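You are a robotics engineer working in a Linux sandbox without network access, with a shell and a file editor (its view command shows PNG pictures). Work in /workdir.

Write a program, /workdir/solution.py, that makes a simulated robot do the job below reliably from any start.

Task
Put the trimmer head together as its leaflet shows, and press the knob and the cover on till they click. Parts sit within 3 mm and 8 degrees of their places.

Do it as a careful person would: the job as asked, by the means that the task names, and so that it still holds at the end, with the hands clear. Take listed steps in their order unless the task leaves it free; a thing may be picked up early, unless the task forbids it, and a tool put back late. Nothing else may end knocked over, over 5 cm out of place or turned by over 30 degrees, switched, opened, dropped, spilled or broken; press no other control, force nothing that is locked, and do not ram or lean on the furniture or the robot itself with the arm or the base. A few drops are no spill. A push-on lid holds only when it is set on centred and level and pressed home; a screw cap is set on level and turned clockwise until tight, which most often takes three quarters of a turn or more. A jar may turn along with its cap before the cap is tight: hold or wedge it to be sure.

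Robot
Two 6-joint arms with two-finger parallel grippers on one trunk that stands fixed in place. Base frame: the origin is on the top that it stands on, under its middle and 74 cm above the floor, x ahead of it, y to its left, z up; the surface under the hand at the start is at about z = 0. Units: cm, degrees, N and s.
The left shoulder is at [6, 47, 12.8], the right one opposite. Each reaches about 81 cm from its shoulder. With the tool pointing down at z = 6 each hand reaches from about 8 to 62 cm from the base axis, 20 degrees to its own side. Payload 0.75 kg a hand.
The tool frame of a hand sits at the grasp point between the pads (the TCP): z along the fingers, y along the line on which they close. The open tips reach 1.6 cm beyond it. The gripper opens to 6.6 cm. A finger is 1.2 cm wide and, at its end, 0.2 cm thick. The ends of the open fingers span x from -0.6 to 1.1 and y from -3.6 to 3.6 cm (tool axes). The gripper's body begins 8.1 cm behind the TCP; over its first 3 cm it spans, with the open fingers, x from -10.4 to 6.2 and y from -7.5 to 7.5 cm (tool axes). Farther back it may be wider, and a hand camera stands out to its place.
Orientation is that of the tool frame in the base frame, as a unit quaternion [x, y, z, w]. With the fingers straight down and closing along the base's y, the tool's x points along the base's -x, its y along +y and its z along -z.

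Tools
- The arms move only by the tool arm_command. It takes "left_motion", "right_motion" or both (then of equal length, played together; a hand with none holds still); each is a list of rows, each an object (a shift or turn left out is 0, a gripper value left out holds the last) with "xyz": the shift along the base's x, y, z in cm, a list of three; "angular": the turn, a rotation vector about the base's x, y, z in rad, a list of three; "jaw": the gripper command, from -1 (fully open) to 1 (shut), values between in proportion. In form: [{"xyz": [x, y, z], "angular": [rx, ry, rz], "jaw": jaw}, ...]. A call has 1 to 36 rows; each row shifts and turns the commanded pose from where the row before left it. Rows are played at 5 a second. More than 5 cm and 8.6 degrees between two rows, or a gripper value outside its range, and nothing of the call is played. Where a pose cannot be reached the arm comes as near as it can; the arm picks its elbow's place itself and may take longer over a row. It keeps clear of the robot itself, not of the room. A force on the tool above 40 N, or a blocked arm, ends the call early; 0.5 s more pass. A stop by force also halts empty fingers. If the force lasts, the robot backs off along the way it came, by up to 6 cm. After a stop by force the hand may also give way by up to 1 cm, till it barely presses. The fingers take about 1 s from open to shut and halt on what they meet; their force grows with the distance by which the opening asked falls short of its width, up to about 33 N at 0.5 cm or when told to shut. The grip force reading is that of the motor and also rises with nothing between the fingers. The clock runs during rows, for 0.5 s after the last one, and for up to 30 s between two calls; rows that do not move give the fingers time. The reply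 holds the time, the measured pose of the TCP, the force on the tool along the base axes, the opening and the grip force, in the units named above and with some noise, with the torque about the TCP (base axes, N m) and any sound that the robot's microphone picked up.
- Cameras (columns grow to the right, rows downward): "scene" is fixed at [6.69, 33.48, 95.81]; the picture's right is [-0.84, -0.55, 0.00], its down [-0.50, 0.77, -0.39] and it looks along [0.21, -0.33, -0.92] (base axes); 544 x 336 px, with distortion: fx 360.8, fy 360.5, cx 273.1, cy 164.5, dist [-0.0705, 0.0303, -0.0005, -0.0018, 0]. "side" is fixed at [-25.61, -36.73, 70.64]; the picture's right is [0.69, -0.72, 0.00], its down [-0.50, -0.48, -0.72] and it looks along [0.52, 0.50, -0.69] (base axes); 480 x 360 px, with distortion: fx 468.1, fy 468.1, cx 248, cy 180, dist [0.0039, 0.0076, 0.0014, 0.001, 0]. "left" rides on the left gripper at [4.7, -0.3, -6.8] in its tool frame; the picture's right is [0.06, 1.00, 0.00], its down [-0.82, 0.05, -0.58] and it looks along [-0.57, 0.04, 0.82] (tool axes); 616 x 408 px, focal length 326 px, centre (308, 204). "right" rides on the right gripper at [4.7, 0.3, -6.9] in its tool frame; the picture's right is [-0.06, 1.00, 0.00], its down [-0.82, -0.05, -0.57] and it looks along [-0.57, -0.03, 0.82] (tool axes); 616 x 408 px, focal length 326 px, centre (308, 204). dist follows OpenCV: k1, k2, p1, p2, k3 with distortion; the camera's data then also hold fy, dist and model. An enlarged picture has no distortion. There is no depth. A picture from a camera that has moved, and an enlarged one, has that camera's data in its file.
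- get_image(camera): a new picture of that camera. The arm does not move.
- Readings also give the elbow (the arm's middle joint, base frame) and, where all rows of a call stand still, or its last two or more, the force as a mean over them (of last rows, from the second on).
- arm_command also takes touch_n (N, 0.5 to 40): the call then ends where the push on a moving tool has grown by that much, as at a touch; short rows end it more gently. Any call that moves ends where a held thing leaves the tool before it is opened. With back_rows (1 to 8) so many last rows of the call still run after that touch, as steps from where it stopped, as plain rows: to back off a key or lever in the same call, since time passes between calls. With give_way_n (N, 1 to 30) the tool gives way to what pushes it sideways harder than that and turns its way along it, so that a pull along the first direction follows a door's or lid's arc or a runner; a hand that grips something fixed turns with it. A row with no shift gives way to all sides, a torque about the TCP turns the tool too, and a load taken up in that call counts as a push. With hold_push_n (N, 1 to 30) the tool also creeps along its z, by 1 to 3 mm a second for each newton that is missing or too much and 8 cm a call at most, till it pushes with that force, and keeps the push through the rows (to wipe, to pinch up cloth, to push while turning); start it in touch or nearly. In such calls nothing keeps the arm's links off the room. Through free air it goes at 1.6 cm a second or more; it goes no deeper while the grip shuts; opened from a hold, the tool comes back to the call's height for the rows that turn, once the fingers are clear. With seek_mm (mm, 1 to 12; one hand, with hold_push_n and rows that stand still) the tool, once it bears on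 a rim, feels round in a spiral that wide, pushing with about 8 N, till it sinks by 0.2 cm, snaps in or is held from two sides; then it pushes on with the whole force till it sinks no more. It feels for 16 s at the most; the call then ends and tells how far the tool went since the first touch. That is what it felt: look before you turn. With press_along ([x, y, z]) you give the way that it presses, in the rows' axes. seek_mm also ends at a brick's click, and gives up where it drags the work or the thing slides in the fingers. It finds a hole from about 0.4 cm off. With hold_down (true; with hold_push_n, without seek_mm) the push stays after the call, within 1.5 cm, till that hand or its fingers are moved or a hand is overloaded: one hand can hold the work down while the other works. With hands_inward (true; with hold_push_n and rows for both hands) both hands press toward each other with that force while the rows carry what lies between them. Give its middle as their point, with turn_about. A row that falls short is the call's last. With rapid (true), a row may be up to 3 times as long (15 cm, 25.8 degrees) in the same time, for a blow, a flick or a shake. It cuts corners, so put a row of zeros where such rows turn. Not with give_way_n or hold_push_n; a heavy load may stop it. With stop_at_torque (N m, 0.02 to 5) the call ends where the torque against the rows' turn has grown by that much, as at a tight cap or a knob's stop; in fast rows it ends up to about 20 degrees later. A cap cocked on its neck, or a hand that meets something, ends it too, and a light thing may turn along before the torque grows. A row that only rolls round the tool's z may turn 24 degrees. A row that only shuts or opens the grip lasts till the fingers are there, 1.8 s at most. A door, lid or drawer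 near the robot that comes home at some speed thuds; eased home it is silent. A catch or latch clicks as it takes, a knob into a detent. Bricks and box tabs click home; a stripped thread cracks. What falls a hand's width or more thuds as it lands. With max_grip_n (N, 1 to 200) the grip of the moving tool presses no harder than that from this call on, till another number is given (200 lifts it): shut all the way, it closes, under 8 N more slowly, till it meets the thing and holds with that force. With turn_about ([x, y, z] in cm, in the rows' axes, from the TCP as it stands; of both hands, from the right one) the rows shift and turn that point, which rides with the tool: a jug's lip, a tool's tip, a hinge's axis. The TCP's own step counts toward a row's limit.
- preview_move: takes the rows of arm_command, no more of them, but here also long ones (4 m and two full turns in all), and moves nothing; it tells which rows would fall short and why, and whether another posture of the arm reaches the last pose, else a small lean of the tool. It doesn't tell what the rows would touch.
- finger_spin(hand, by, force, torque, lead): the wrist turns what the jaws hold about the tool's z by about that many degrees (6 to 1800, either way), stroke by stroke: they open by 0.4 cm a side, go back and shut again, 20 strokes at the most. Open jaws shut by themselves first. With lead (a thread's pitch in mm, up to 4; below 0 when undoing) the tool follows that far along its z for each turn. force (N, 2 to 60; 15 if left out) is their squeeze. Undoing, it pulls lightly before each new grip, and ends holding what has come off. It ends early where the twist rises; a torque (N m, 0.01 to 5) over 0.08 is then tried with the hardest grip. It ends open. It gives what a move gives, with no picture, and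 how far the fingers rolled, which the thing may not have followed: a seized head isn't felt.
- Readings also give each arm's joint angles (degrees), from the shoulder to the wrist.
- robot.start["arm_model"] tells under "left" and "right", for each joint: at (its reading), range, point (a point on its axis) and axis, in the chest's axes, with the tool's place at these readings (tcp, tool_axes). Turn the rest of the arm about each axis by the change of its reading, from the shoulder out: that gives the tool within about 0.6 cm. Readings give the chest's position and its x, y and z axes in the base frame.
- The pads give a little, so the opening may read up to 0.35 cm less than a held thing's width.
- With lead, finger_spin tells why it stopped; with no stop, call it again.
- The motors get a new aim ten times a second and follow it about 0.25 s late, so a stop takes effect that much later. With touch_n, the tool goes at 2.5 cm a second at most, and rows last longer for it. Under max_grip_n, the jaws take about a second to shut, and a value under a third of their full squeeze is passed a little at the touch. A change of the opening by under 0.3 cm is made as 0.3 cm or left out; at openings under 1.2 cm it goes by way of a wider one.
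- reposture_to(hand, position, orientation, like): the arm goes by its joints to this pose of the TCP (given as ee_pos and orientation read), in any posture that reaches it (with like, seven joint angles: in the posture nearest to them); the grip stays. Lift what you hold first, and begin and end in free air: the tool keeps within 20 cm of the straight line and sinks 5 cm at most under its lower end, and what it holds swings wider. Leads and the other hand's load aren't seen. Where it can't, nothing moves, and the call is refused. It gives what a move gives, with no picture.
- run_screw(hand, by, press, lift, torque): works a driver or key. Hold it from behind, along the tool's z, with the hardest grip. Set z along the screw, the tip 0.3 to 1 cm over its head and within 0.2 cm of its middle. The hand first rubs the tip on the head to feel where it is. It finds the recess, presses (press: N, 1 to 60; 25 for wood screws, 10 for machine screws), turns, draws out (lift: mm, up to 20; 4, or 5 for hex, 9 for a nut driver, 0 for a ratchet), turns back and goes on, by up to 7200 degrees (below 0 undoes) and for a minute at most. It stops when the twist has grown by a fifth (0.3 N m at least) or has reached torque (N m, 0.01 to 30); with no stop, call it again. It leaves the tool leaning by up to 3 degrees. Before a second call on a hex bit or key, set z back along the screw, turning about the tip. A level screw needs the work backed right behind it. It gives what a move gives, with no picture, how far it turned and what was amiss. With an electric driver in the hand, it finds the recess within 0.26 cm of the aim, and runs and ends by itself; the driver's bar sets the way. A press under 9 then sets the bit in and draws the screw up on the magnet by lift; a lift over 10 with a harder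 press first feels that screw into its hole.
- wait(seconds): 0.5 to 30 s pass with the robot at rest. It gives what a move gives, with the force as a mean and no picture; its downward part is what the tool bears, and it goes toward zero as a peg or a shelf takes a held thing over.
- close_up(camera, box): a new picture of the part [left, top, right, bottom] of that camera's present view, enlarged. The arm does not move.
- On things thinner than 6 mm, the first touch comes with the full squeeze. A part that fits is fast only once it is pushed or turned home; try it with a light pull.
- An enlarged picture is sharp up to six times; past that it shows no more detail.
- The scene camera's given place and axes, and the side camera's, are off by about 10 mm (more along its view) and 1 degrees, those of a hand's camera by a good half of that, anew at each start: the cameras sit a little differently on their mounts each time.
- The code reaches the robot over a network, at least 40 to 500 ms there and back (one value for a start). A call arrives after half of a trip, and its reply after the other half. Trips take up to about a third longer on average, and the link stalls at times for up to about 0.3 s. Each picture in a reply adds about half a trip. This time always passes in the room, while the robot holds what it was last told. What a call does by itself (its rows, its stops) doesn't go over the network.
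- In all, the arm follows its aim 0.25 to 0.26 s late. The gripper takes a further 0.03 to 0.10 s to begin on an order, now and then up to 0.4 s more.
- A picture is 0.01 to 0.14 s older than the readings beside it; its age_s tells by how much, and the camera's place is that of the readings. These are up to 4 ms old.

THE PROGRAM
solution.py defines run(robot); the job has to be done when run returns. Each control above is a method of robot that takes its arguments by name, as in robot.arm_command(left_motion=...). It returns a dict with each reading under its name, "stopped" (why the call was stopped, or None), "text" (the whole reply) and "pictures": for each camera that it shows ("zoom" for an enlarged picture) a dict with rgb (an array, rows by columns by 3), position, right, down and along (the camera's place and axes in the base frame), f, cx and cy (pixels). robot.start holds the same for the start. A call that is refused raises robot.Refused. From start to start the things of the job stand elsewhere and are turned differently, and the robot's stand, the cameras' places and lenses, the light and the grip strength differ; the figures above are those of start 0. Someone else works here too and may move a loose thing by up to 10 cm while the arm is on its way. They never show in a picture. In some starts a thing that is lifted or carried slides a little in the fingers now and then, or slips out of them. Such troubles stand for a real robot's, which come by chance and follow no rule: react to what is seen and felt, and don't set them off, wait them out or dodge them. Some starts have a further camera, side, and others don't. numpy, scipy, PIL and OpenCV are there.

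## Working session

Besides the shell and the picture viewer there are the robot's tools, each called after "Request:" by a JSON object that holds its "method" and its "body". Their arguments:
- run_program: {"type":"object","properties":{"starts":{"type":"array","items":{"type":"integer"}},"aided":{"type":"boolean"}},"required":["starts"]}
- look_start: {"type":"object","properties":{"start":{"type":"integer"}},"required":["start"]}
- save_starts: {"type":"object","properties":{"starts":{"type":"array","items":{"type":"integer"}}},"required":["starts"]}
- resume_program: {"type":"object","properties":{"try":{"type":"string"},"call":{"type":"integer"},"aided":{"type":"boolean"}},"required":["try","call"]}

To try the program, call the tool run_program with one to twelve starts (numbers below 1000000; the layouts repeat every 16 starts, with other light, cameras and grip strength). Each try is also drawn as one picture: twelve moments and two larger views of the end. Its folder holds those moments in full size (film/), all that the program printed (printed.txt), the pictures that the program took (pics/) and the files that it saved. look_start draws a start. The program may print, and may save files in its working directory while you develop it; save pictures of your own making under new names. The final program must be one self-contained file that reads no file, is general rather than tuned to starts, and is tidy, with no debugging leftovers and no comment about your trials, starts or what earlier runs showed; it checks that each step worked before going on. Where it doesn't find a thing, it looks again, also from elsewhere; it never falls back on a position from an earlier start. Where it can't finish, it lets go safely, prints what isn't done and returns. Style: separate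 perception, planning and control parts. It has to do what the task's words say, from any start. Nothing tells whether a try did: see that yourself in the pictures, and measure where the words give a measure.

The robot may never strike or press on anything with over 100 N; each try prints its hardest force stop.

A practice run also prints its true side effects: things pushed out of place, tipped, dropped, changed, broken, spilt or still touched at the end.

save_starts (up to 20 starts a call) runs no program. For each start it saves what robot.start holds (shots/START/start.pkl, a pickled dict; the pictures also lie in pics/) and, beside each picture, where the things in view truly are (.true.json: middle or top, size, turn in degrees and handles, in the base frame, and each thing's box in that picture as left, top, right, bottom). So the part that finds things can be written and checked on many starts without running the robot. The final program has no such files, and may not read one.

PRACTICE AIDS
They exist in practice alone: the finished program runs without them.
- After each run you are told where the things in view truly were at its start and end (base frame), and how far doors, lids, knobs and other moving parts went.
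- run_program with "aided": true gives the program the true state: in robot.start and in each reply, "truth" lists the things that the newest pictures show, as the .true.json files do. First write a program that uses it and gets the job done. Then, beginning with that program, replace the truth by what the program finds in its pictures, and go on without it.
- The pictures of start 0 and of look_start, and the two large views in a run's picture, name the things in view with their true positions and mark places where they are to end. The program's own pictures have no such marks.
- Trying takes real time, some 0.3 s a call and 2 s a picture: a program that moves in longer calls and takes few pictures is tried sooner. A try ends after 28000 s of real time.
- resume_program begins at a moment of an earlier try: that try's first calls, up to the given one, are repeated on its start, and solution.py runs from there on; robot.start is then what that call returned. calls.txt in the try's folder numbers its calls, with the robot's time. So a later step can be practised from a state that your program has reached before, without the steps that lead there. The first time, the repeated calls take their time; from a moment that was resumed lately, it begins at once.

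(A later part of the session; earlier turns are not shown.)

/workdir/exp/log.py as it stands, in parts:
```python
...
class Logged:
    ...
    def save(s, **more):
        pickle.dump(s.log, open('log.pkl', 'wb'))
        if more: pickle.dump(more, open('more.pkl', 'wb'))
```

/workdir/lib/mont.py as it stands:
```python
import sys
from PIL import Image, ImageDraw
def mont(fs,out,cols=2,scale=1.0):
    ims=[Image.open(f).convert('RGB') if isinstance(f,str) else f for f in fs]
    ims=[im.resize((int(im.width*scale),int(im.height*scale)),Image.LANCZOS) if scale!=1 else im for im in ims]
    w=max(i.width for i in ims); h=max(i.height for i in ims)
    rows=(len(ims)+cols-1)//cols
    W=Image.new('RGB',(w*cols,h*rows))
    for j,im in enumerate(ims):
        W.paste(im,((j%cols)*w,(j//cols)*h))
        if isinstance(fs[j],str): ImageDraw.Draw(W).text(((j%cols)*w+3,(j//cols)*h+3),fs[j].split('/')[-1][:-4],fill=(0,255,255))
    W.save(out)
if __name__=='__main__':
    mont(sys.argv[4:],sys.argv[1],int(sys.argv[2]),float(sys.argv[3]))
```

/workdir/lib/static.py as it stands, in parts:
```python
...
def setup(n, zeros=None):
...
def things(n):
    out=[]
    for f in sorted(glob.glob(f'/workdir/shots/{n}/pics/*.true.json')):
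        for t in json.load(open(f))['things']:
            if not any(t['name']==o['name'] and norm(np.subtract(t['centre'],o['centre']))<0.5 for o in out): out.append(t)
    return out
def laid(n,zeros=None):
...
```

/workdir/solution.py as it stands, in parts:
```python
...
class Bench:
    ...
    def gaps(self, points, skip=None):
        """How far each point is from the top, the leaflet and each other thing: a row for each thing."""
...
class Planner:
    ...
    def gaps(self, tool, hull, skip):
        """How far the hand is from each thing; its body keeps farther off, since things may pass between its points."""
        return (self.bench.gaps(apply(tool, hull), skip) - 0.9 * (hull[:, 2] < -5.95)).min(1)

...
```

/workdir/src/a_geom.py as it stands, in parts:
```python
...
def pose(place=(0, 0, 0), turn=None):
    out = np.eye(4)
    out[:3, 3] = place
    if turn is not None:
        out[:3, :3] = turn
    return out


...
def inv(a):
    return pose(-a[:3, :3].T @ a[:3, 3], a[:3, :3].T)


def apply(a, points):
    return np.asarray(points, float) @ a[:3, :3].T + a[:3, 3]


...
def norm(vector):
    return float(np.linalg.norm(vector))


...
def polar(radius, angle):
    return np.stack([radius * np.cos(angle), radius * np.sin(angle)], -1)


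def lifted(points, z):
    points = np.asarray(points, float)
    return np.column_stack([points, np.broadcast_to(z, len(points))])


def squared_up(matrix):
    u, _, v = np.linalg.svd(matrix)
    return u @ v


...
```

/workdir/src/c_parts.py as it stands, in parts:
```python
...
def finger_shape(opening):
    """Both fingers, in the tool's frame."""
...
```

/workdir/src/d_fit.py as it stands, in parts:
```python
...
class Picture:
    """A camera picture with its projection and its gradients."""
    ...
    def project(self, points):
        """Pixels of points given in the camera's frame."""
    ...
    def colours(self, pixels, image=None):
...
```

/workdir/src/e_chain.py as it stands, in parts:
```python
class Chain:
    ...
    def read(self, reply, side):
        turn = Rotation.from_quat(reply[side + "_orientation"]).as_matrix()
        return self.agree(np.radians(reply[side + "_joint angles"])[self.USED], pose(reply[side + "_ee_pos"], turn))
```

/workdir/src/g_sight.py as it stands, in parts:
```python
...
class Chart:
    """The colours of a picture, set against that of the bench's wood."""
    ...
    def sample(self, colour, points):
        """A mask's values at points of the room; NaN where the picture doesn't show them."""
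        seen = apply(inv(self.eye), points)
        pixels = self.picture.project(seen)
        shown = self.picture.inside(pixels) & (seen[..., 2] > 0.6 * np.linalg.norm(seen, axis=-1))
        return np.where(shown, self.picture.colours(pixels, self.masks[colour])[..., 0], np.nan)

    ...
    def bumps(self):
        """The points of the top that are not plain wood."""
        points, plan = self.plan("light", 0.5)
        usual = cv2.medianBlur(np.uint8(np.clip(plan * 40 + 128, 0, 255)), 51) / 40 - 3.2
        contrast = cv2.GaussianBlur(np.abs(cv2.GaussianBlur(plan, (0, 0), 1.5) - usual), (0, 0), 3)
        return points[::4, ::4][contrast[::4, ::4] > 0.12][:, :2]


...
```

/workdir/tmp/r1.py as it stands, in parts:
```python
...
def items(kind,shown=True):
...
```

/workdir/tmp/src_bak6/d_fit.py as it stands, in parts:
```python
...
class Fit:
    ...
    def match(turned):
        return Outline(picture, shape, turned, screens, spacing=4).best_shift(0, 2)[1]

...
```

View /workdir/tmp/m.png

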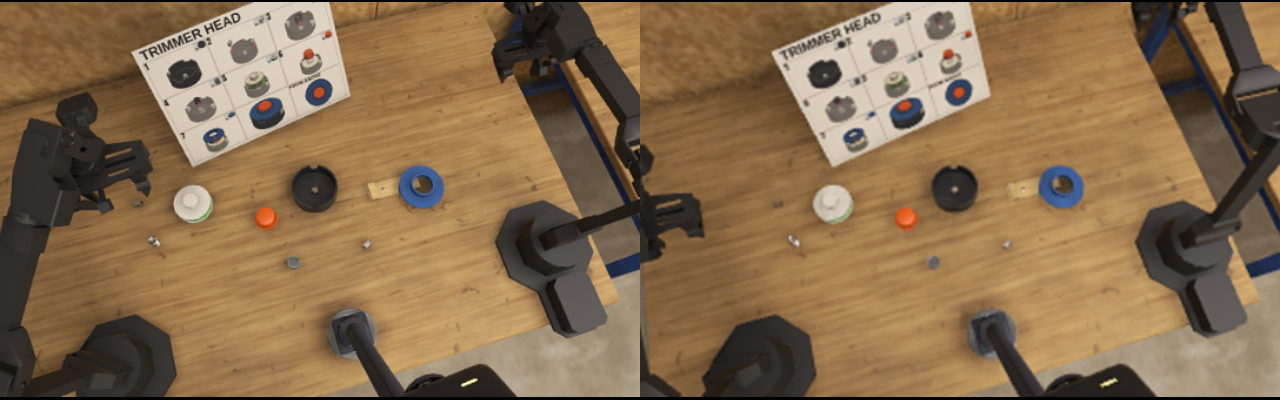

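```bash
cd /workdir && cat > tmp/board.py <<'EOF'
exec(open('/workdir/lib/static.py').read())
ims=[]
for n in range(16):
    s,_=setup(n); pic=Picture(s.robot.start['pictures']['scene']); ch=Chart(pic,pic.told)
    pts=np.dstack([ch.CELLS,np.full(ch.CELLS.shape[:2],0.5)])
    seen=apply(inv(pic.told),pts); px=pic.project(seen)
    rgb=pic.colours(px,pic.rgb)
    for b in ch.bumps():
        i,j=((b-(-8,-57))/0.25).round().astype(int); rgb[i,j]=(255,0,255)
    im=Image.fromarray(np.ascontiguousarray(rgb[40:280,40:420][::-1,::-1]).astype(np.uint8)); ImageDraw.Draw(im).text((3,3),str(n),fill=(0,255,255)); ims.append(im)
    print(n,[(t['name'].split()[-1][:4],t['centre'][2]) for t in things(n)][:9])
W=Image.new('RGB',(380*4,240*4))
for k,im in enumerate(ims): W.paste(im,(380*(k%4),240*(k//4)))
W.save('tmp/m.png')
EOF
python3 tmp/board.py; sed -n 33,262p runs/038_start14/notes.txt | grep -c SCAN;  sed -n 33,262p runs/038_start14/notes.txt | grep "eyelet REST" | cut -c1-100 | head -40
```

```text
0 [('hous', 1.9), ('eyel', 0.9), ('eyel', 0.9), ('hub', 1.1), ('spri', 1.3), ('spoo', 2.2), ('knob', 1.4), ('cove', 1.3), ('leaf', 13.3)]
1 [('hous', 1.9), ('eyel', 0.9), ('eyel', 0.9), ('hub', 1.1), ('spri', 1.3), ('spoo', 2.2), ('knob', 1.4), ('cove', 1.3), ('leaf', 13.3)]
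2 [('hous', 1.9), ('eyel', 0.9), ('eyel', 0.9), ('hub', 1.1), ('spri', 1.3), ('spoo', 2.2), ('knob', 1.4), ('cove', 1.3), ('leaf', 13.3)]
3 [('hous', 1.9), ('eyel', 0.9), ('eyel', 0.9), ('hub', 1.1), ('spri', 1.3), ('spoo', 2.2), ('knob', 1.4), ('cove', 1.3), ('leaf', 13.3)]
4 [('hous', 1.9), ('eyel', 0.9), ('eyel', 0.9), ('hub', 1.1), ('spri', 1.3), ('spoo', 2.2), ('knob', 1.4), ('cove', 1.3), ('leaf', 13.3)]
5 [('hous', 1.9), ('eyel', 0.9), ('eyel', 0.9), ('hub', 1.1), ('spri', 1.3), ('spoo', 2.2), ('knob', 1.4), ('cove', 1.3), ('leaf', 13.3)]
6 [('hous', 1.9), ('eyel', 0.9), ('eyel', 0.9), ('hub', 1.1), ('spri', 1.3), ('spoo', 2.2), ('knob', 1.4), ('cove', 1.6), ('leaf', 13.3)]
7 [('hous', 1.9), ('eyel', 0.9), ('eyel', 0.9), ('hub', 1.1), ('spri', 1.3), ('spoo', 2.2), ('knob', 1.4), ('cove', 1.4), ('leaf', 13.3)]
8 [('hous', 1.9), ('eyel', 0.9), ('eyel', 0.9), ('hub', 1.1), ('spri', 1.3), ('spoo', 2.2), ('knob', 1.4), ('cove', 1.3), ('leaf', 13.3)]
9 [('hous', 1.9), ('eyel', 0.9), ('eyel', 0.9), ('hub', 1.1), ('spri', 1.3), ('spoo', 2.2), ('knob', 1.4), ('cove', 1.3), ('spoo', 58.2)]
10 [('hous', 1.9), ('eyel', 0.9), ('eyel', 0.9), ('hub', 1.1), ('spri', 1.3), ('spoo', 2.2), ('knob', 1.4), ('cove', 1.5), ('leaf', 13.3)]
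11 [('hous', 1.9), ('eyel', 0.9), ('eyel', 0.9), ('hub', 1.1), ('spri', 1.3), ('spoo', 2.2), ('knob', 1.4), ('cove', 1.3), ('leaf', 13.3)]
12 [('hous', 1.9), ('eyel', 0.9), ('eyel', 0.9), ('hub', 1.1), ('spri', 1.3), ('spoo', 2.2), ('knob', 1.4), ('cove', 1.3), ('leaf', 13.3)]
13 [('hous', 1.9), ('eyel', 0.9), ('eyel', 0.9), ('hub', 1.1), ('spri', 1.3), ('spoo', 2.2), ('knob', 1.4), ('cove', 1.4), ('leaf', 13.3)]
14 [('hous', 1.9), ('eyel', 0.9), ('eyel', 0.9), ('hub', 1.1), ('spri', 1.3), ('spoo', 2.2), ('knob', 1.4), ('cove', 1.5)]
15 [('hous', 1.9), ('eyel', 0.9), ('eyel', 0.9), ('hub', 1.1), ('spri', 1.3), ('spoo', 2.2), ('knob', 1.4), ('cove', 1.3), ('leaf', 13.3)]
25
[63]   find#11 l eyelet REST 0.36 n174 at [18.01  7.9  -0.01] yaw 135.9 d [-0.24  0.65 -0.01] [ -0. 
[64]   find#14 l eyelet REST 0.78 n168 at [17.85 -8.99 -0.02] yaw 27.3 d [ 0.1   0.51 -0.02] [-0.  -
[67]   find#17 l eyelet REST 0.39 n158 at [51.61 17.12  0.  ] yaw 3.4 d [2.11 0.87 0.  ] [-0.  -0.  
[73]   find#22 r eyelet REST 0.22 n169 at [ 26.3  -22.43   0.  ] yaw 105.7 d [ 1.3  -0.93  0.  ] [  
[74]   find#25 r eyelet REST 0.21 n189 at [ 28.49 -22.39   0.  ] yaw 69.8 d [-2.01 -0.14  0.  ] [-0.
[75]   find#28 r eyelet REST 0.22 n173 at [ 30.   -26.42  -0.  ] yaw 150.6 d [-1.25  0.58 -0.  ] [ -
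[76]   find#31 r eyelet REST 0.22 n184 at [ 29.74 -24.56   0.  ] yaw -1.8 d [-1.76 -0.06  0.  ] [ 0.
[80]   find#35 r eyelet REST 0.30 n198 at [53.55 -9.58 -0.  ] yaw 11.3 d [-1.2  -0.83 -0.  ] [-0.   
[81]   find#38 r eyelet REST 0.36 n185 at [54.17  8.1  -0.  ] yaw 173.6 d [-0.83 -0.15 -0.  ] [  0. 
[82]   find#41 r eyelet REST 0.29 n144 at [54.85 10.42 -0.  ] yaw 145.4 d [-0.65 -0.08 -0.  ] [ -0. 
[83]   find#44 r eyelet REST 0.31 n189 at [53.5  -9.26  0.  ] yaw 10.8 d [-0.25  1.74  0.  ] [-0.  -
[93]   find#47 l eyelet REST 0.61 n180 at [31.12 36.08 -0.01] yaw 164.5 d [-0.63  0.08 -0.01] [ -0. 
[94]   find#50 l eyelet REST 0.30 n113 at [51.4  14.47  0.  ] yaw 50.7 d [ 2.4  -0.53  0.  ] [ 0.  -
[95]   find#53 l eyelet REST 0.30 n152 at [47.99 24.2  -0.  ] yaw 68.1 d [ 0.99 -0.05 -0.  ] [-0.   
[96]   find#56 l eyelet REST 0.33 n144 at [51.96 23.07 -0.01] yaw 74.0 d [ 0.71 -2.18 -0.01] [ 0.  0
[100]   find#59 r eyelet REST 0.28 n177 at [ 55.62 -16.14  -0.  ] yaw 136.3 d [-0.13  0.61 -0.  ] [ 
[106]   find#62 l eyelet REST 0.36 n176 at [53.09 -9.51  0.  ] yaw 10.4 d [-1.41  1.49  0.  ] [-0.  
[109]   find#65 l eyelet REST 0.36 n136 at [48.02 24.36  0.  ] yaw 86.3 d [0.77 0.61 0.  ] [-0.   0.
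[110]   find#68 l eyelet REST 0.25 n154 at [51.13 15.32 -0.  ] yaw 50.6 d [ 1.88 -0.93 -0.  ] [ 0.  
[114]   find#71 r eyelet REST 0.34 n173 at [ 53.64 -13.19  -0.  ] yaw 10.9 d [-0.86 -0.19 -0.  ] [-0
[115]   find#74 r eyelet REST 0.33 n178 at [52.82 -9.1  -0.  ] yaw 11.2 d [-1.43  1.4  -0.  ] [ 0.  
[116]   find#77 r eyelet REST 0.32 n156 at [ 58.96 -10.26   0.  ] yaw 64.8 d [ 2.46 -0.26  0.  ] [ 0
[117]   find#80 r eyelet REST 0.19 n132 at [37.   -1.74  0.  ] yaw 167.1 d [ 1.   -0.74  0.  ] [ -0.
[118]   find#83 r eyelet REST 0.32 n193 at [46.7  21.78  0.  ] yaw 11.8 d [-0.05 -1.47  0.  ] [ 0.  
[122]   find#86 l eyelet REST 0.33 n44 at [29.29 -1.13 -0.  ] yaw 26.8 d [-1.21 -0.38 -0.  ] [-0.   
[126]   find#89 r eyelet REST 0.29 n158 at [52.08 -4.47 -0.  ] yaw 11.6 d [-1.67 -0.72 -0.  ] [ 0.  
[127]   find#92 r eyelet REST 0.29 n177 at [53.03 -9.1  -0.  ] yaw 11.5 d [-0.97 -2.1  -0.  ] [ 0.  
[128]   find#95 r eyelet REST 0.33 n160 at [58.15 -5.32 -0.  ] yaw 78.0 d [ 2.4   0.18 -0.  ] [ 0.  
[129]   find#98 r eyelet REST 0.35 n165 at [ 55.93 -15.87  -0.01] yaw 114.1 d [ 0.68  0.63 -0.01] [ 
[130]   find#101 r eyelet REST 0.36 n99 at [53.7 -1.  -0. ] yaw 131.3 d [-0.8  0.5 -0. ] [  0.   -0.
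[131]   find#104 r eyelet REST 0.29 n177 at [53.03 -9.12 -0.  ] yaw 12.6 d [-0.22  0.13 -0.  ] [ 0. 
[135]   find#107 l eyelet REST 0.41 n76 at [18.73  7.62  0.  ] yaw 115.7 d [ 1.48 -1.38  0.  ] [ -0.
[136]   find#110 l eyelet REST 0.80 n19 at [42.18 26.41 -0.  ] yaw 6.9 d [-1.07  0.41 -0.  ] [0.  0.
[137]   find#113 l eyelet REST 0.61 n61 at [31.27 36.18 -0.  ] yaw 13.4 d [ 1.77  0.43 -0.  ] [-0.  
[146]   find#116 l eyelet REST 0.42 n173 at [51.05 17.86 -0.  ] yaw 10.1 d [ 1.8   0.11 -0.  ] [ 0. 
[147]   find#119 l eyelet REST 0.33 n169 at [55.01 -0.88 -0.  ] yaw 57.2 d [ 0.76 -1.13 -0.  ] [ 0. 
[148]   find#122 l eyelet REST 0.32 n174 at [57.49  0.59 -0.  ] yaw 50.6 d [ 0.99 -0.41 -0.  ] [ 0. 
[149]   find#125 l eyelet REST 0.30 n174 at [51.52 26.64  0.  ] yaw 121.1 d [ 0.27 -0.11  0.  ] [  0
[155]   find#128 r eyelet REST 0.28 n187 at [53.58 -8.98 -0.01] yaw 10.6 d [-1.17  0.02 -0.01] [-0. 
[155]   find#134 r eyelet REST 0.33 n208 at [55.42 -9.47  0.47] yaw 99.7 d [ 1.57 -0.47 -0.01] [-0. 
```

View /workdir/tmp/m.png

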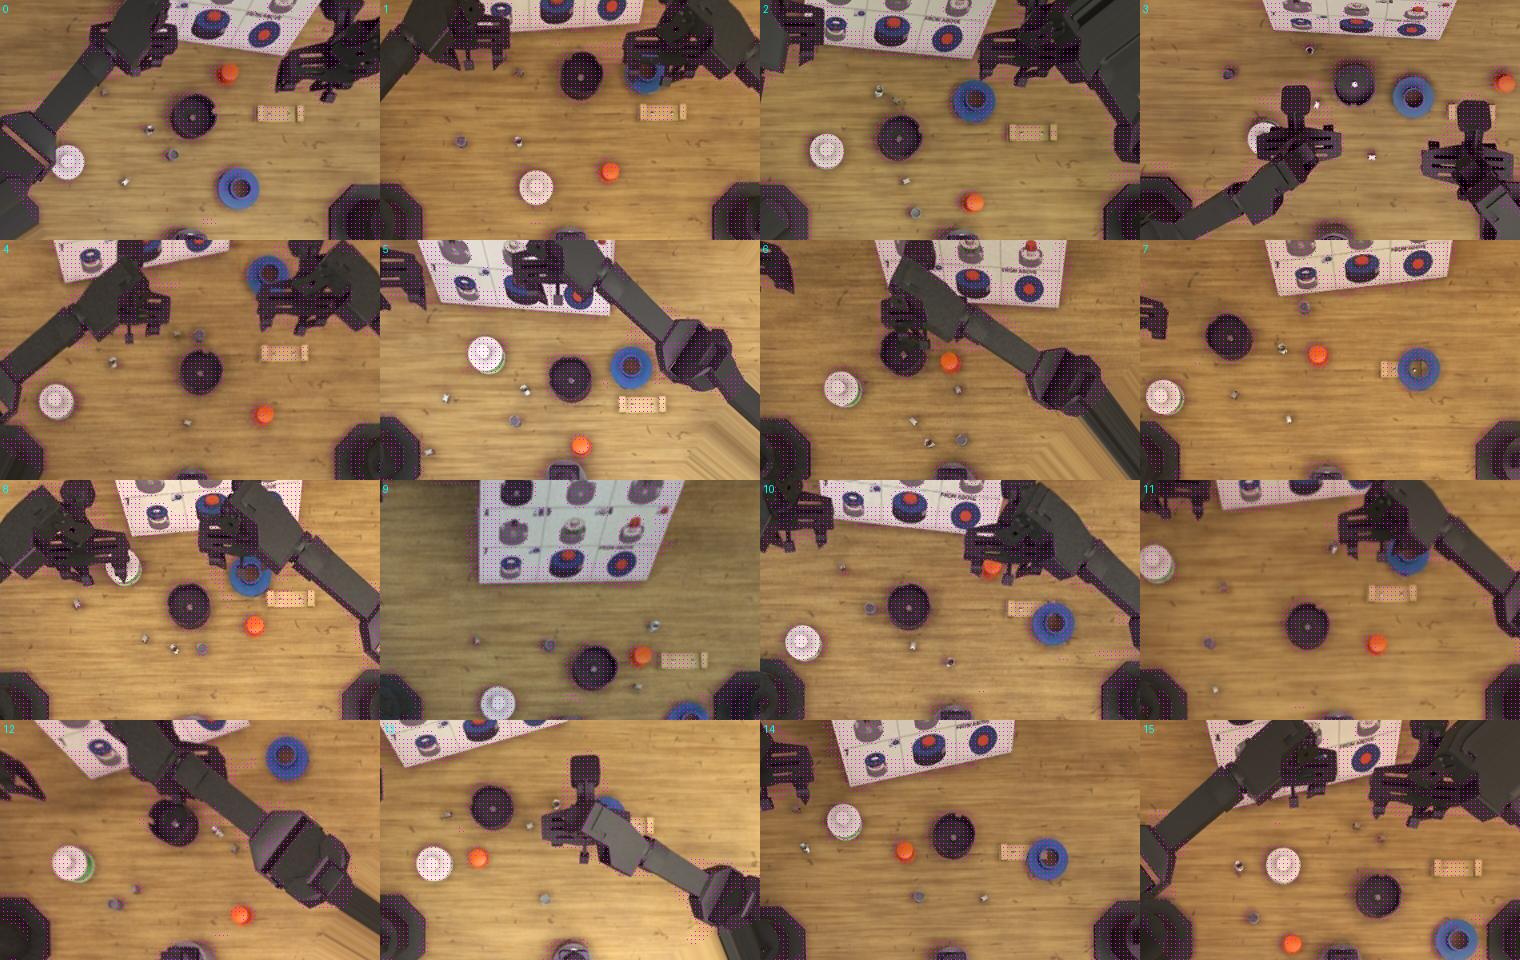

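```bash
cd /workdir && cat > tmp/b2.py <<'EOF'
exec(open('/workdir/lib/static.py').read())
ims=[]
for n in (0,4,8,2,11,5):
    s,_=setup(n)
    for cam in ('right','side'):
        if cam in s.robot.start['pictures']: ims.append((n,cam,Image.fromarray(s.robot.start['pictures'][cam]['rgb'])))
W=Image.new('RGB',(616*3,408*2))
for k,(n,cam,im) in enumerate(ims[:6]):
    ImageDraw.Draw(im).text((3,3),f'{n} {cam}',fill=(0,255,255)); W.paste(im,(616*(k%3),408*(k//3)))
W.save('tmp/m.png')
EOF
python3 tmp/b2.py; grep -n "cover" runs/037_start119/notes.txt | cut -c1-120 | head; cat shots/0/pics/000_scene.true.json | python3 -c "
import json,sys
d=json.load(sys.stdin); print(d.keys()); [print(t['name']) for t in d['things']]"
```

```text
79:[76]   find#43 r cover REST 0.68 n539 at [ 29.24 -22.22   0.11] yaw -77.8 d [-0.01  0.03  0.11] [ -0.3  -0.5 -77.8]
80:[76]   find#44 r cover PROP 0.85 n547 at [ 29.26 -22.34   0.14] yaw -78.0 d [ 0.01 -0.09 -0.26] [ -3.8  -4.7 -78. ]
363:[335] TAKE right cover   cpu 100
365:[338]   find#136 r cover PROP 0.85 n454 at [ 29.26 -22.32   0.14] yaw -77.8 d [0.   0.02 0.  ] [0.  0.3 0.2]
367:[341]   find#137 r cover PROP 0.84 n497 at [ 29.24 -22.3    0.18] yaw -78.1 d [-0.02  0.02  0.04] [-0.1 -0.2 -0.4]
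369:[343]   find#138 r cover PROP 0.81 n467 at [ 29.25 -22.31   0.18] yaw -78.2 d [ 0.01 -0.01 -0.  ] [ 0.1 -0.1 -0. ]
371:[345]   find#139 r cover PROP 0.82 n450 at [ 29.31 -22.34   0.17] yaw -78.2 d [ 0.06 -0.04 -0.  ] [-0.   0.1 -0.1]
375:[348]   find#140 r cover HELD 0.83 n450 at [31.48  2.9   1.56] yaw -89.8 d [0.01 0.08 0.  ] [ 0.1 -0.   0. ]
376:[348]   find#141 r cover HELD 0.83 n450 at [31.48  2.9   1.56] yaw -89.8 d [0.01 0.08 0.  ] [0.1 0.  0. ]
385:[356]   find#142 l cover REST 0.85 n527 at [31.62  3.03 -0.07] yaw 89.9 d [ 0.12  0.03 -0.07] [-0.  -0.  89.9]
dict_keys(['time_s', 'things'])
trimmer head housing
line eyelet
line eyelet
drive hub
bump spring
wound spool
bump knob
spool cover
trimmer head leaflet
```

View /workdir/tmp/m.png

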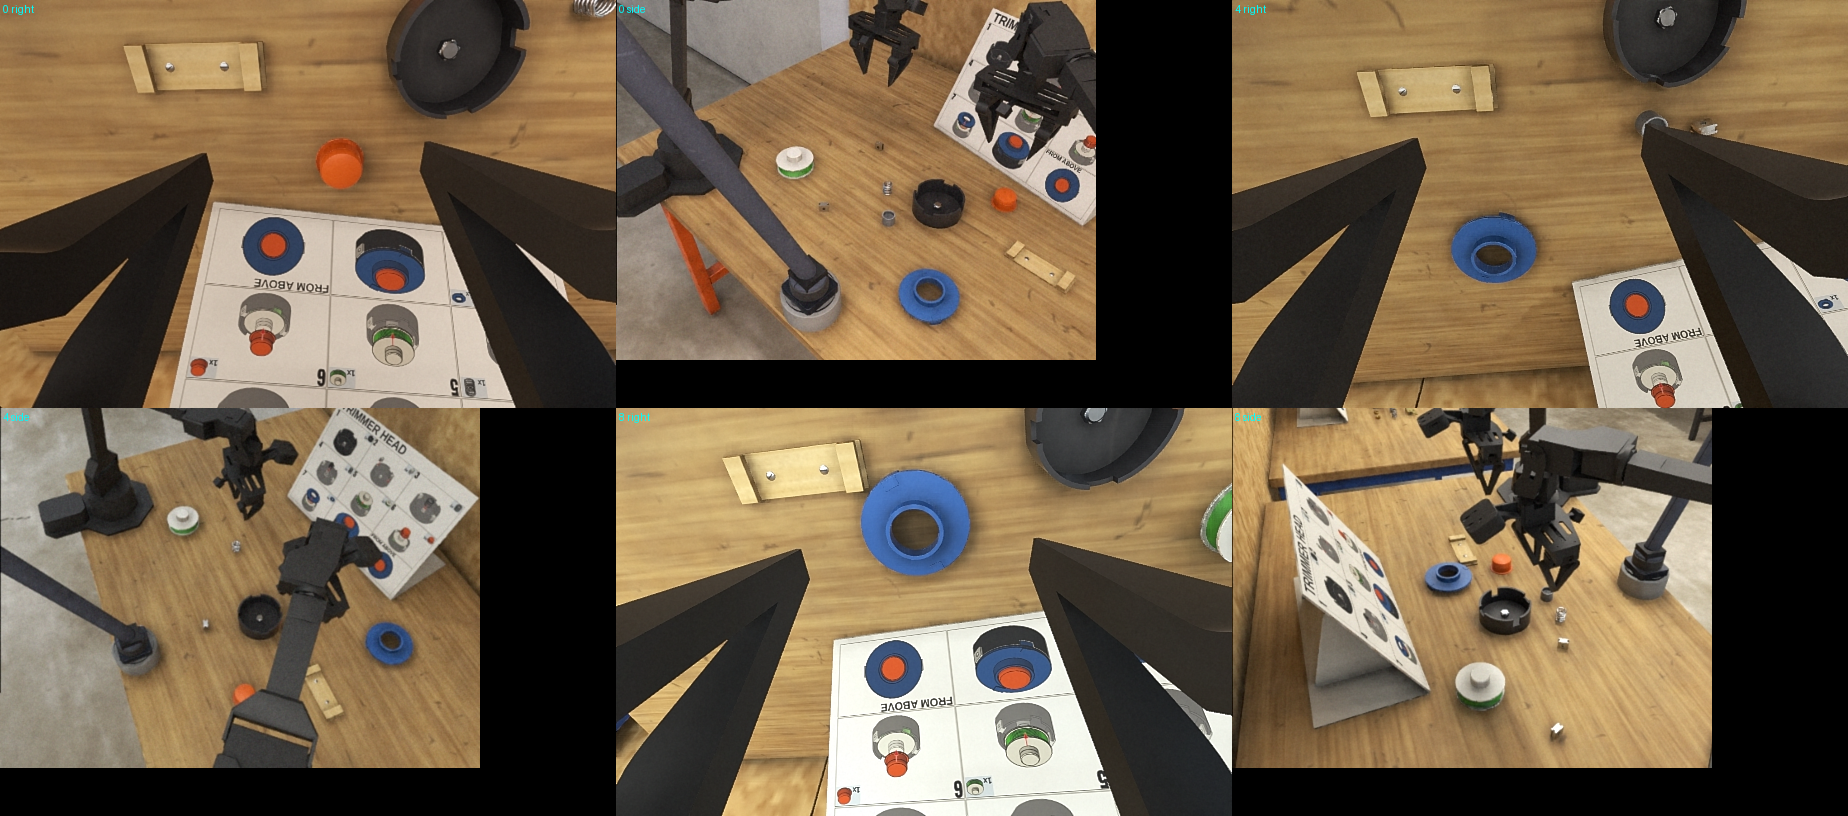

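```bash
cd /workdir && sed -n 33,262p runs/038_start14/notes.txt | grep -v "spring\|hub" | awk '/tip/ {print $1,$2,$5,$6,$7,$8} /eyelet/ && $6>0.5 {print} /OVERVIEW|RUMM|LEAFLET/ {print}' | cut -c1-90 | tr '\n' ';' | cut -c1-2500; echo; grep -n "eyelet REST 0.[678]" runs/035_start110/notes.txt | head -5 | cut -c1-120;  grep -c SCAN runs/03[57]_start*/notes.txt | tr '\n' ' '
```

```text
[50] MEASURE_LEAFLET cpu 14;[52] l [27.58 47.02 26.37] w6.6;[53] r [ 46.64 -15.1 21.22];[55] r [ 27.64 -46.93 26.34];[56] l [43.82 23.07 23.52] w6.6;[57] LEAFLET (array([67.26,  6.33]), np.float64(-76.0));[57] OVERVIEW cpu 15;[58] l [27.72 47.05 26.45] w6.6;[61] l [18.89 12.08 24.68] w6.6;[64]   find#14 l eyelet REST 0.78 n168 at [17.85 -8.99 -0.02] yaw 27.3 d [ 0.1   0.51 -0.0;[65] l [32.14 28.84 25.9 ];[70] l [27.58 47.05 26.41] w6.6;[71] r [ 24.84 -26.15 23.47];[78] r [ 45.92 -10.46 22.34];[84] r [ 15.12 -32.14 23.67];[86] r [ 50.82 -56.45 23.49];[88] r [ 27.62 -46.93 26.39];[89] l [61.52 48.49 22.78] w6.6;[91] l [26.02 38.15 24.7 ];[93]   find#47 l eyelet REST 0.61 n180 at [31.12 36.08 -0.01] yaw 164.5 d [-0.63  0.08 -0.;[97] l [27.64 47.12 26.46] w6.6;[98] r [ 49.95 -42.29 23.53];[101] r [ 48.5 -48.48 23.55];[103] r [ 27.66 -46.99 26.4;[104] l [26.53 3.92 24.44] w6.6;[107] l [27.36 25.31 24.41] w6.6;[111] l [27.61 46.94 26.48] w6.6;[112] r [35.49 -4.26 22.17] w6.6;[119] r [ 27.76 -47.03 26.48];[120] l [17.24 14.68 24.4 ];[123] l [27.59 47.14 26.38] w6.6;[124] r [ 41.52 -25.69 23.34];[132] r [ 27.72 -47.08 26.45];[133] l [11.74 32.02 24.51] w6.6;[136]   find#110 l eyelet REST 0.80 n19 at [42.18 26.41 -0.  ] yaw 6.9 d [-1.07  0.41 -0. ;[137]   find#113 l eyelet REST 0.61 n61 at [31.27 36.18 -0.  ] yaw 13.4 d [ 1.77  0.43 -0.;[138] l [27.62 47. 26.24] w6.6;[139] r [ 13.46 -33.44 23.42];[141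] r [ 27.02 -42.81 23.22];[143] r [ 27.69 -46.96 26.32];[144] l [45.18 14.23 23.03] w6.6;[149] OVERVIEW cpu 55;[150] l [27.71 46.94 26.48] w6.6;[153] r [48.52 -9.28 18.1 ];[158] r [ 42.31 -56.68 18.7;[160] r [ 15.68 -31.05 18.71];[162] r [ 27.74 -47.02 26.27];[163] l [64.07 48.57 18.53] w6.6;[165] l [27.68 47. 26.43] w6.6;[166] r [ 51.83 -41.85 18.81];[169] r [ 27.8 -46.98 26.45];[170] l [35.1 56.21 19.82] w6.6;[172]   find#164 l eyelet REST 0.72 n175 at [41.16 38.21 -0.02] yaw -2.5 d [-0.09  0.21 -0;

61:[74]   find#23 l eyelet REST 0.78 n177 at [41.2  38.3  -0.02] yaw 177.7 d [-0.05 -0.2  -0.02] [ -0.1   0.  177.7]
69:[80]   find#28 r eyelet REST 0.77 n185 at [17.8  -9.09 -0.02] yaw 27.4 d [ 0.05 -0.34 -0.02] [ 0.   0.  27.4]
91:[90]   find#47 l eyelet REST 0.62 n179 at [31.26 36.06 -0.01] yaw 152.3 d [-0.49  0.31 -0.01] [  0.   -0.  152.3]
runs/035_start100/notes.txt:7 runs/035_start101/notes.txt:16 runs/035_start102/notes.txt:6 runs/035_start103/notes.txt:6 runs/035_start104/notes.txt:3 runs/035_start105/notes.txt:14 runs/035_start106/notes.txt:4 runs/035_start107/notes.txt:5 runs/035_start108/notes.txt:7 runs/035_start109/notes.txt:27 runs/035_start110/notes.txt:4 runs/035_start113/notes.txt:9 runs/037_start119/notes.txt:7 runs/037_start123/notes.txt:6 runs/037_start129/notes.txt:7 runs/037_start135/notes.txt:11 runs/037_start139/notes.txt:7 runs/037_start145/notes.txt:24 runs/037_start155/notes.txt:13 runs/037_start161/notes.txt:7 runs/037_start171/notes.txt:6 runs/037_start177/notes.txt:6 runs/037_start187/notes.txt:15 runs/037_start193/notes.txt:7 
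```

```bash
cd /workdir && ls runs/038_start14/pics | wc -l; ls runs/038_start14/pics | grep png | sed -n 30,60p | tr '\n' ' '; sed -n '/^def stream/,/^def kept/p' lib/dev.py | head -60; cat tmp/scan*.py 2>/dev/null | head -40; du -sh runs; df -h . | tail -1
```

```text
1144
066_zoom.png 071_right.png 075_left.png 077_scene.png 078_side.png 080_left.png 081_zoom.png 082_zoom.png 085_left.png 086_zoom.png 087_zoom.png 088_zoom.png 091_right.png 092_zoom.png 093_zoom.png 094_zoom.png 096_zoom.png 097_zoom.png 099_right.png 100_zoom.png 101_zoom.png 102_zoom.png 104_zoom.png 106_right.png 109_right.png 112_left.png 115_left.png 116_zoom.png 117_zoom.png 118_zoom.png 119_zoom.png def stream(run):
    with open((run if '/' in run else rundir(run))+'/keep.pkl','rb') as f:
        while True:
            try: yield pickle.load(f)
            except EOFError: return
29G	runs
/dev/vda        252G   30G   52G  37% /
```

```bash
cd /workdir && rm -rf runs/00* runs/01* runs/02*; du -sh runs; python3 - <<'EOF'
from PIL import Image, ImageDraw
import json, numpy as np
d='runs/038_start14/pics/'
W=Image.new('RGB',(616*3,408))
for k,n in enumerate(['085_left','115_left','077_scene']):
    im=Image.open(d+n+'.png').convert('RGB'); j=json.load(open(d+n+'.json'))
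    p=np.array([40.7,38.5,1])-j['position']; u=j['cx']+j['f']*p@j['right']/(p@j['along']); v=j['cy']+j['f']*p@j['down']/(p@j['along'])
    ImageDraw.Draw(im).ellipse([u-35,v-35,u+35,v+35],outline=(0,255,0)); W.paste(im,(616*k,0))
W.save('tmp/m.png')
EOF
```

```text
25G	runs
```

View /workdir/tmp/m.png

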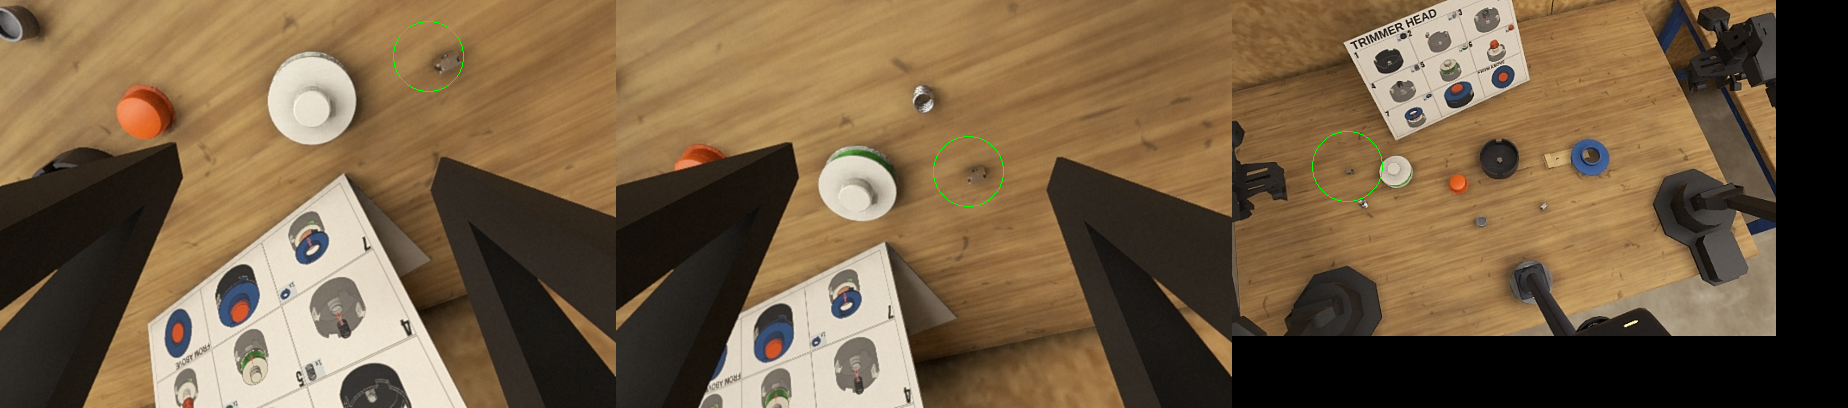

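```bash
cd /workdir && cat > tmp/metal_set.py <<'EOF'
exec(open('/workdir/lib/static.py').read())
import re
out=[]
for d in sorted(glob.glob('runs/03[578]_start*')+glob.glob('runs/036_start*')):
    n=int(d.split('start')[1]); notes=open(d+'/notes.txt').read().splitlines()
    first=int(re.match(r'\[(\d+)\]',next(l for l in notes if 'TAKE' in l)).group(1))
    L=pickle.load(open(d+'/log.pkl','rb'))
    nw=sum(e['name']=='get_image' for e in L[:first])
    wide=[f for f in sorted(glob.glob(d+'/pics/*.png')) if 'zoom' not in f and not os.path.basename(f).startswith('000')][:nw]
    T=things(n%16)
    for f in wide:
        out.append((f,n%16))
pickle.dump(out,open('tmp/metal_set.pkl','wb')); print(len(out))
EOF
python3 tmp/metal_set.py; cat > tmp/metal.py <<'EOF'
exec(open('/workdir/lib/static.py').read())
S=pickle.load(open('tmp/metal_set.pkl','rb'))
T={n:things(n) for n in range(16)}; B={n:laid(n).bench for n in range(16)}
def variants(pic):
    red, light, blue = cv2.split(np.log(cv2.GaussianBlur(pic.rgb.astype(np.float32), (0, 0), 0.6) + 8))
    red, cool = red - light, blue - red
    wood = (cool < -0.4) & (light > 4.2)
    if wood.any(): red, light, cool = (layer - np.median(layer[wood]) for layer in (red, light, cool))
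    grey = np.clip((cool - 0.12) / 0.3, 0, 1)
    usual = cv2.medianBlur(np.uint8(np.clip(light * 50 + 128, 0, 255)), 61) / 50 - 2.56
    dev=np.abs(light-usual)
    return dict(grey=grey, g2=np.clip((cool-0.04)/0.3,0,1), m1=np.maximum(grey,np.clip((dev-0.15)/0.4,0,1)), m2=np.maximum(grey,0.5*np.clip((dev-0.15)/0.25,0,1)), m3=np.clip((cool+0.5*dev-0.15)/0.35,0,1))
res={}
Chart.PATCHES['metal']=(1.2,0.9,2.2,0.05)
def patches(self, colour):
    height, radius, limit, least = self.PATCHES[colour]
    points, plan = self.plan(colour, height)
    plan = cv2.morphologyEx(plan, cv2.MORPH_TOPHAT, np.ones((2 * int(limit / self.CELL) + 1,) * 2, np.uint8))
    disc = cv2.getStructuringElement(cv2.MORPH_ELLIPSE, (2 * int(radius / self.CELL) + 1,) * 2)
    ring = np.pad(np.zeros_like(disc), 10, constant_values=1)
    plan = cv2.filter2D(plan, -1, np.pad(disc, 10) / disc.sum() - ring / ring.sum())
    plan, found = cv2.GaussianBlur(plan, (0, 0), 1.5), []
    while plan.max() > least and len(found)<60:
        found.append((plan.max(),points[np.unravel_index(plan.argmax(), plan.shape)]))
        plan[np.linalg.norm(points - found[-1][1], axis=2) < 2 * radius + 0.5] = 0
    return found
for f,n in S[int(sys.argv[1])::int(sys.argv[2])]:
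    j=json.load(open(f[:-4]+'.json')); j['rgb']=np.array(Image.open(f).convert('RGB')); pic=Picture(j); cam=f.split('_')[-1][:-4]
    hand=cam in('left','right')
    mount=pose((4.7,0,-6.8),squared_up(np.column_stack([(0,1,0),(-.82,0,-.57),(-.57,0,.82)])))
    scr=apply(inv(mount),finger_shape(6.6).faces) if hand else ()
    ch=Chart(pic,pic.told,scr); cov=np.isnan(ch.masks['metal'])
    small=[t for t in T[n] if t['name'].split()[-1] in('eyelet','hub','spring') and t['centre'][2]<3]
    C=np.array([t['centre'] for t in small])
    vis=[not np.isnan(ch.sample('metal',(c+lifted(polar(4.5,np.arange(8)*np.pi/4),0))[None])).any() and (not hand or norm(c-pic.told[:3,3])<45) for c in C]
    for name,m in variants(pic).items():
        ch.masks['metal']=np.where(cov,np.nan,m).astype(np.float32); P=patches(ch,'metal')
        r=res.setdefault((name,hand),dict(tp=[],fp=[],n=0)); r['n']+=1
        for c,v,t in zip(C,vis,small):
            if v: r['tp'].append((max([s for s,p in P if norm((p-c)[:2])<3.5],default=0),f,t['name'],c))
        for s,p in P:
            if np.linalg.norm(C[:,:2]-p[:2],axis=1).min()>3.5 and B[n].gaps(np.array([p]))[1:].min()>3.5 and 3<p[0]<52 and abs(p[1])<42 and (not hand or norm(p-pic.told[:3,3])<48): r['fp'].append(s)
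for (name,hand),r in sorted(res.items(),key=lambda kv:kv[0][::-1]):
    tp=np.array([t[0] for t in r['tp'] if 'eyelet' in t[2]]); fp=np.array(r['fp'])
    print(name,'hand' if hand else 'fixed',len(tp),'eyelet pct',np.percentile(tp,[1,3,5,10,25,50]).round(2),' miss/fp per picture',[(th,round((tp<th).mean(),3),round((fp>th).sum()/r['n'],2)) for th in(.07,.1,.15,.2)])
pickle.dump(res,open('tmp/metal_res.pkl','wb'))
EOF
timeout 570 python3 tmp/metal.py 0 3 | sed 's/np.float64//g'
```

```text
1380
g2 fixed 184 eyelet pct [0.   0.13 0.22 0.26 0.47 0.61]  miss/fp per picture [(0.07, (0.027), (8.65)), (0.1, (0.027), (8.34)), (0.15, (0.038), (7.64)), (0.2, (0.049), (6.37))]
grey fixed 184 eyelet pct [0.   0.   0.   0.   0.29 0.47]  miss/fp per picture [(0.07, (0.114), (6.18)), (0.1, (0.114), (6.07)), (0.15, (0.12), (5.75)), (0.2, (0.141), (4.98))]
m1 fixed 184 eyelet pct [0.   0.23 0.29 0.36 0.44 0.53]  miss/fp per picture [(0.07, (0.027), (8.04)), (0.1, (0.027), (8.01)), (0.15, (0.027), (7.73)), (0.2, (0.027), (6.99))]
m2 fixed 184 eyelet pct [0.   0.25 0.26 0.31 0.37 0.5 ]  miss/fp per picture [(0.07, (0.016), (6.84)), (0.1, (0.016), (6.82)), (0.15, (0.016), (6.65)), (0.2, (0.016), (5.51))]
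m3 fixed 184 eyelet pct [0.   0.   0.16 0.25 0.34 0.48]  miss/fp per picture [(0.07, (0.038), (8.67)), (0.1, (0.038), (8.61)), (0.15, (0.049), (7.96)), (0.2, (0.06), (7.28))]
g2 hand 97 eyelet pct [0.   0.   0.   0.   0.47 0.6 ]  miss/fp per picture [(0.07, (0.124), (6.52)), (0.1, (0.134), (5.32)), (0.15, (0.144), (4.29)), (0.2, (0.165), (3.68))]
grey hand 97 eyelet pct [0.   0.   0.   0.   0.3  0.54]  miss/fp per picture [(0.07, (0.144), (4.2)), (0.1, (0.144), (3.86)), (0.15, (0.144), (3.33)), (0.2, (0.165), (2.72))]
m1 hand 97 eyelet pct [0.   0.   0.   0.16 0.49 0.59]  miss/fp per picture [(0.07, (0.103), (5.27)), (0.1, (0.103), (4.83)), (0.15, (0.103), (4.14)), (0.2, (0.103), (3.49))]
m2 hand 97 eyelet pct [0.   0.   0.   0.11 0.41 0.56]  miss/fp per picture [(0.07, (0.103), (5.0)), (0.1, (0.103), (4.61)), (0.15, (0.103), (3.93)), (0.2, (0.113), (3.15))]
m3 hand 97 eyelet pct [0.   0.   0.   0.08 0.35 0.57]  miss/fp per picture [(0.07, (0.103), (4.78)), (0.1, (0.103), (4.37)), (0.15, (0.113), (3.67)), (0.2, (0.124), (3.0))]
```

```bash
cd /workdir && grep -n "LEAFLET (" runs/038_start14/notes.txt runs/035_start110/notes.txt | cut -c1-140; python3 - <<'EOF'
from PIL import Image, ImageDraw
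d='runs/038_start14/pics/'
W=Image.new('RGB',(616*3,408*2))
for k,n in enumerate(['071_right','075_left','099_right','100_zoom','101_zoom','102_zoom']):
    W.paste(Image.open(d+n+'.png').convert('RGB'),(616*(k%3),408*(k//3)))
W.resize((1386,612)).save('tmp/m.png')
EOF
```

```text
runs/038_start14/notes.txt:5:[7] LEAFLET (array([60.15,  5.77]), np.float64(-78.2))
runs/038_start14/notes.txt:38:[57] LEAFLET (array([67.26,  6.33]), np.float64(-76.0))
runs/038_start14/notes.txt:380:[293] LEAFLET (array([60.15,  5.77]), np.float64(-78.2))
runs/038_start14/notes.txt:427:[355] LEAFLET (array([63.42,  4.47]), np.float64(-77.6))
runs/035_start110/notes.txt:5:[7] LEAFLET (array([60.16,  5.91]), np.float64(-78.6))
runs/035_start110/notes.txt:45:[63] LEAFLET (array([67.61,  5.89]), np.float64(-72.6))
```

View /workdir/tmp/m.png

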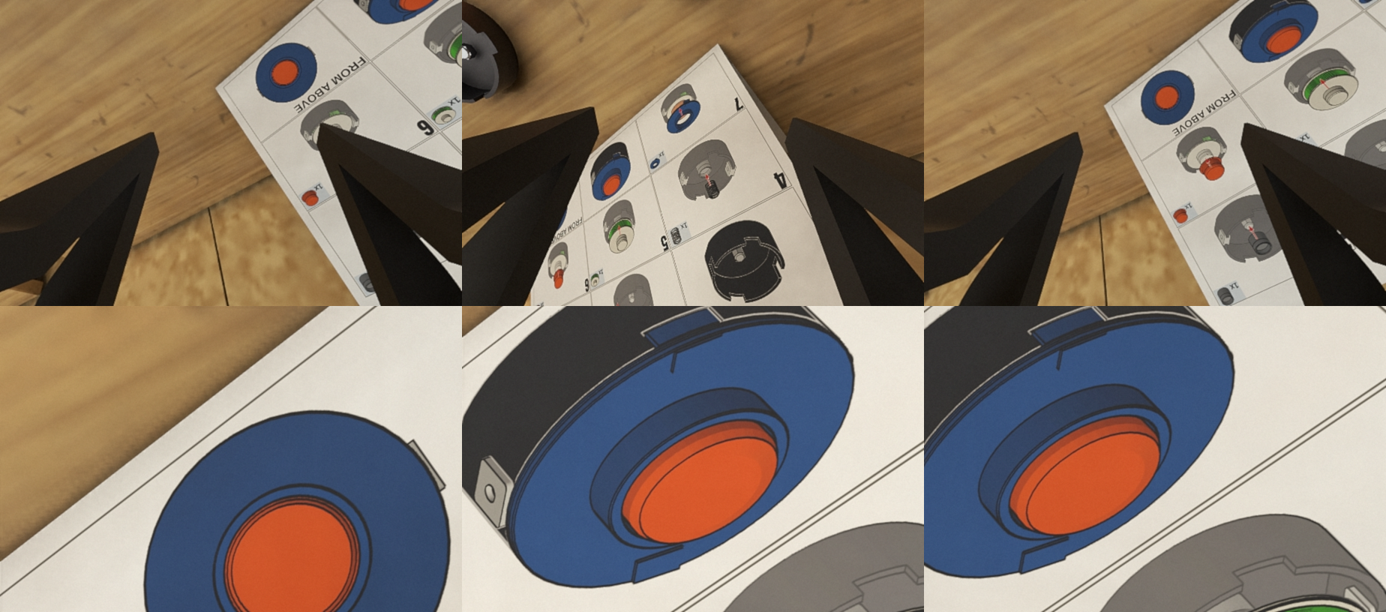

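```bash
cd /workdir && cat > tmp/leaf.py <<'EOF'
exec(open('/workdir/lib/static.py').read())
import re
rows={}
for d in sorted(glob.glob('runs/03[4-8]_start*')):
    n=int(d.split('start')[1]); v=[re.findall(r'-?\d+\.\d*',l.split('LEAFLET')[1].replace('float64','')) for l in open(d+'/notes.txt') if 'LEAFLET (' in l or 'LEAFLET None' in l]
    rows.setdefault(n%16,[]).append(' > '.join(','.join(f'{float(x):.0f}' for x in a) for a in v[:2]))
for n in range(16):
    t=[t for t in things(n) if 'leaflet' in t['name']]
    print(n,[(x['centre'],x['yaw'],x['size']) for x in t],'|',' | '.join(rows[n][:5]))
EOF
python3 tmp/leaf.py
```

```text
0 [([61.4, -5.8, 13.3], -98.0, [42.0, 19.3, 26.5])] | 61,-4,-98 > 69,-5,-103
1 [([64.9, 3.4, 13.3], -86.0, [42.0, 19.3, 26.5])] | 64,2,-87 > 65,3,-86 | 65,3,-86 > 65,3,-85 | 66,4,-86 > 65,3,-86 | 66,4,-86 > 65,3,-86 | 67,2,-84 > 65,3,-86
2 [([59.5, 15.7, 13.3], -96.0, [42.0, 19.3, 26.5])] | 59,15,-96 > 60,16,-96 | 59,14,-97 > 60,16,-96
3 [([62.8, -5.2, 13.3], -93.0, [42.0, 19.3, 26.5])] | 64,-6,-93 > 63,-5,-93 | 64,-6,-94 > 63,-5,-92
4 [([65.7, 12.3, 13.3], -79.0, [42.0, 19.3, 26.5])] | 66,11,-79 > 71,16,-63 | 66,13,-81 > 73,14,-76 | 66,11,-76 > 74,13,-71
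5 [([52.6, 9.1, 13.3], -95.0, [42.0, 19.3, 26.5])] | 54,9,-95 > 53,9,-95 | 54,8,-96 > 53,9,-95 | 55,10,-95 > 53,9,-95 | 54,10,-97 > 53,9,-95
6 [([54.8, -5.5, 13.3], -94.0, [42.0, 19.3, 26.5])] | 55,-5,-93 > 63,-4,-60 | 57,-6,-93 > 55,-6,-94 | 57,-7,-94 > 55,-6,-95
7 [([59.2, -7.7, 13.3], -83.0, [42.0, 19.3, 26.5])] | 59,-8,-84 > 60,-7,-84 | 60,-7,-82 > 60,-7,-83 | 59,-6,-84 > 66,-6,-69 | 60,-7,-84 > 60,-7,-83
8 [([61.6, -4.5, 13.3], -85.0, [42.0, 19.3, 26.5])] | 62,-4,-86 > 62,-4,-85 | 62,-5,-85 > 62,-4,-85
9 [] | 50,2,-92 > 54,6,-62 | 49,-0,-89 > 55,2,-87 | 49,1,-90 > 53,4,-74 | 50,1,-89 > 58,-1,-111
10 [([58.7, 10.3, 13.3], -96.0, [42.0, 19.3, 26.5])] | 60,9,-95 > 59,10,-97 | 60,10,-97 > 59,10,-96
11 [([67.4, 7.6, 13.3], -84.0, [42.0, 19.3, 26.5])] | 71,8,-87 > 68,7,-85 | 68,7,-86 > 68,7,-85 | 66,8,-84 > 68,7,-86 | 67,7,-85 > 68,7,-85 | 68,8,-85 > 68,7,-86
12 [([61.3, 8.5, 13.3], -72.0, [42.0, 19.3, 26.5])] | 61,8,-72 > 62,8,-72 | 63,8,-71 > 62,8,-72
13 [([63.0, 24.4, 13.3], -74.0, [42.0, 19.3, 26.5])] | 63,23,-74 > 63,24,-74 | 65,24,-74 > 63,24,-75
14 [] | 60,6,-79 > 68,6,-73 | 60,6,-78 > 67,6,-76
15 [([53.1, 9.3, 13.3], -76.0, [42.0, 19.3, 26.5])] | 54,8,-76 > 54,10,-76 | 54,8,-76 > 54,9,-75
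```

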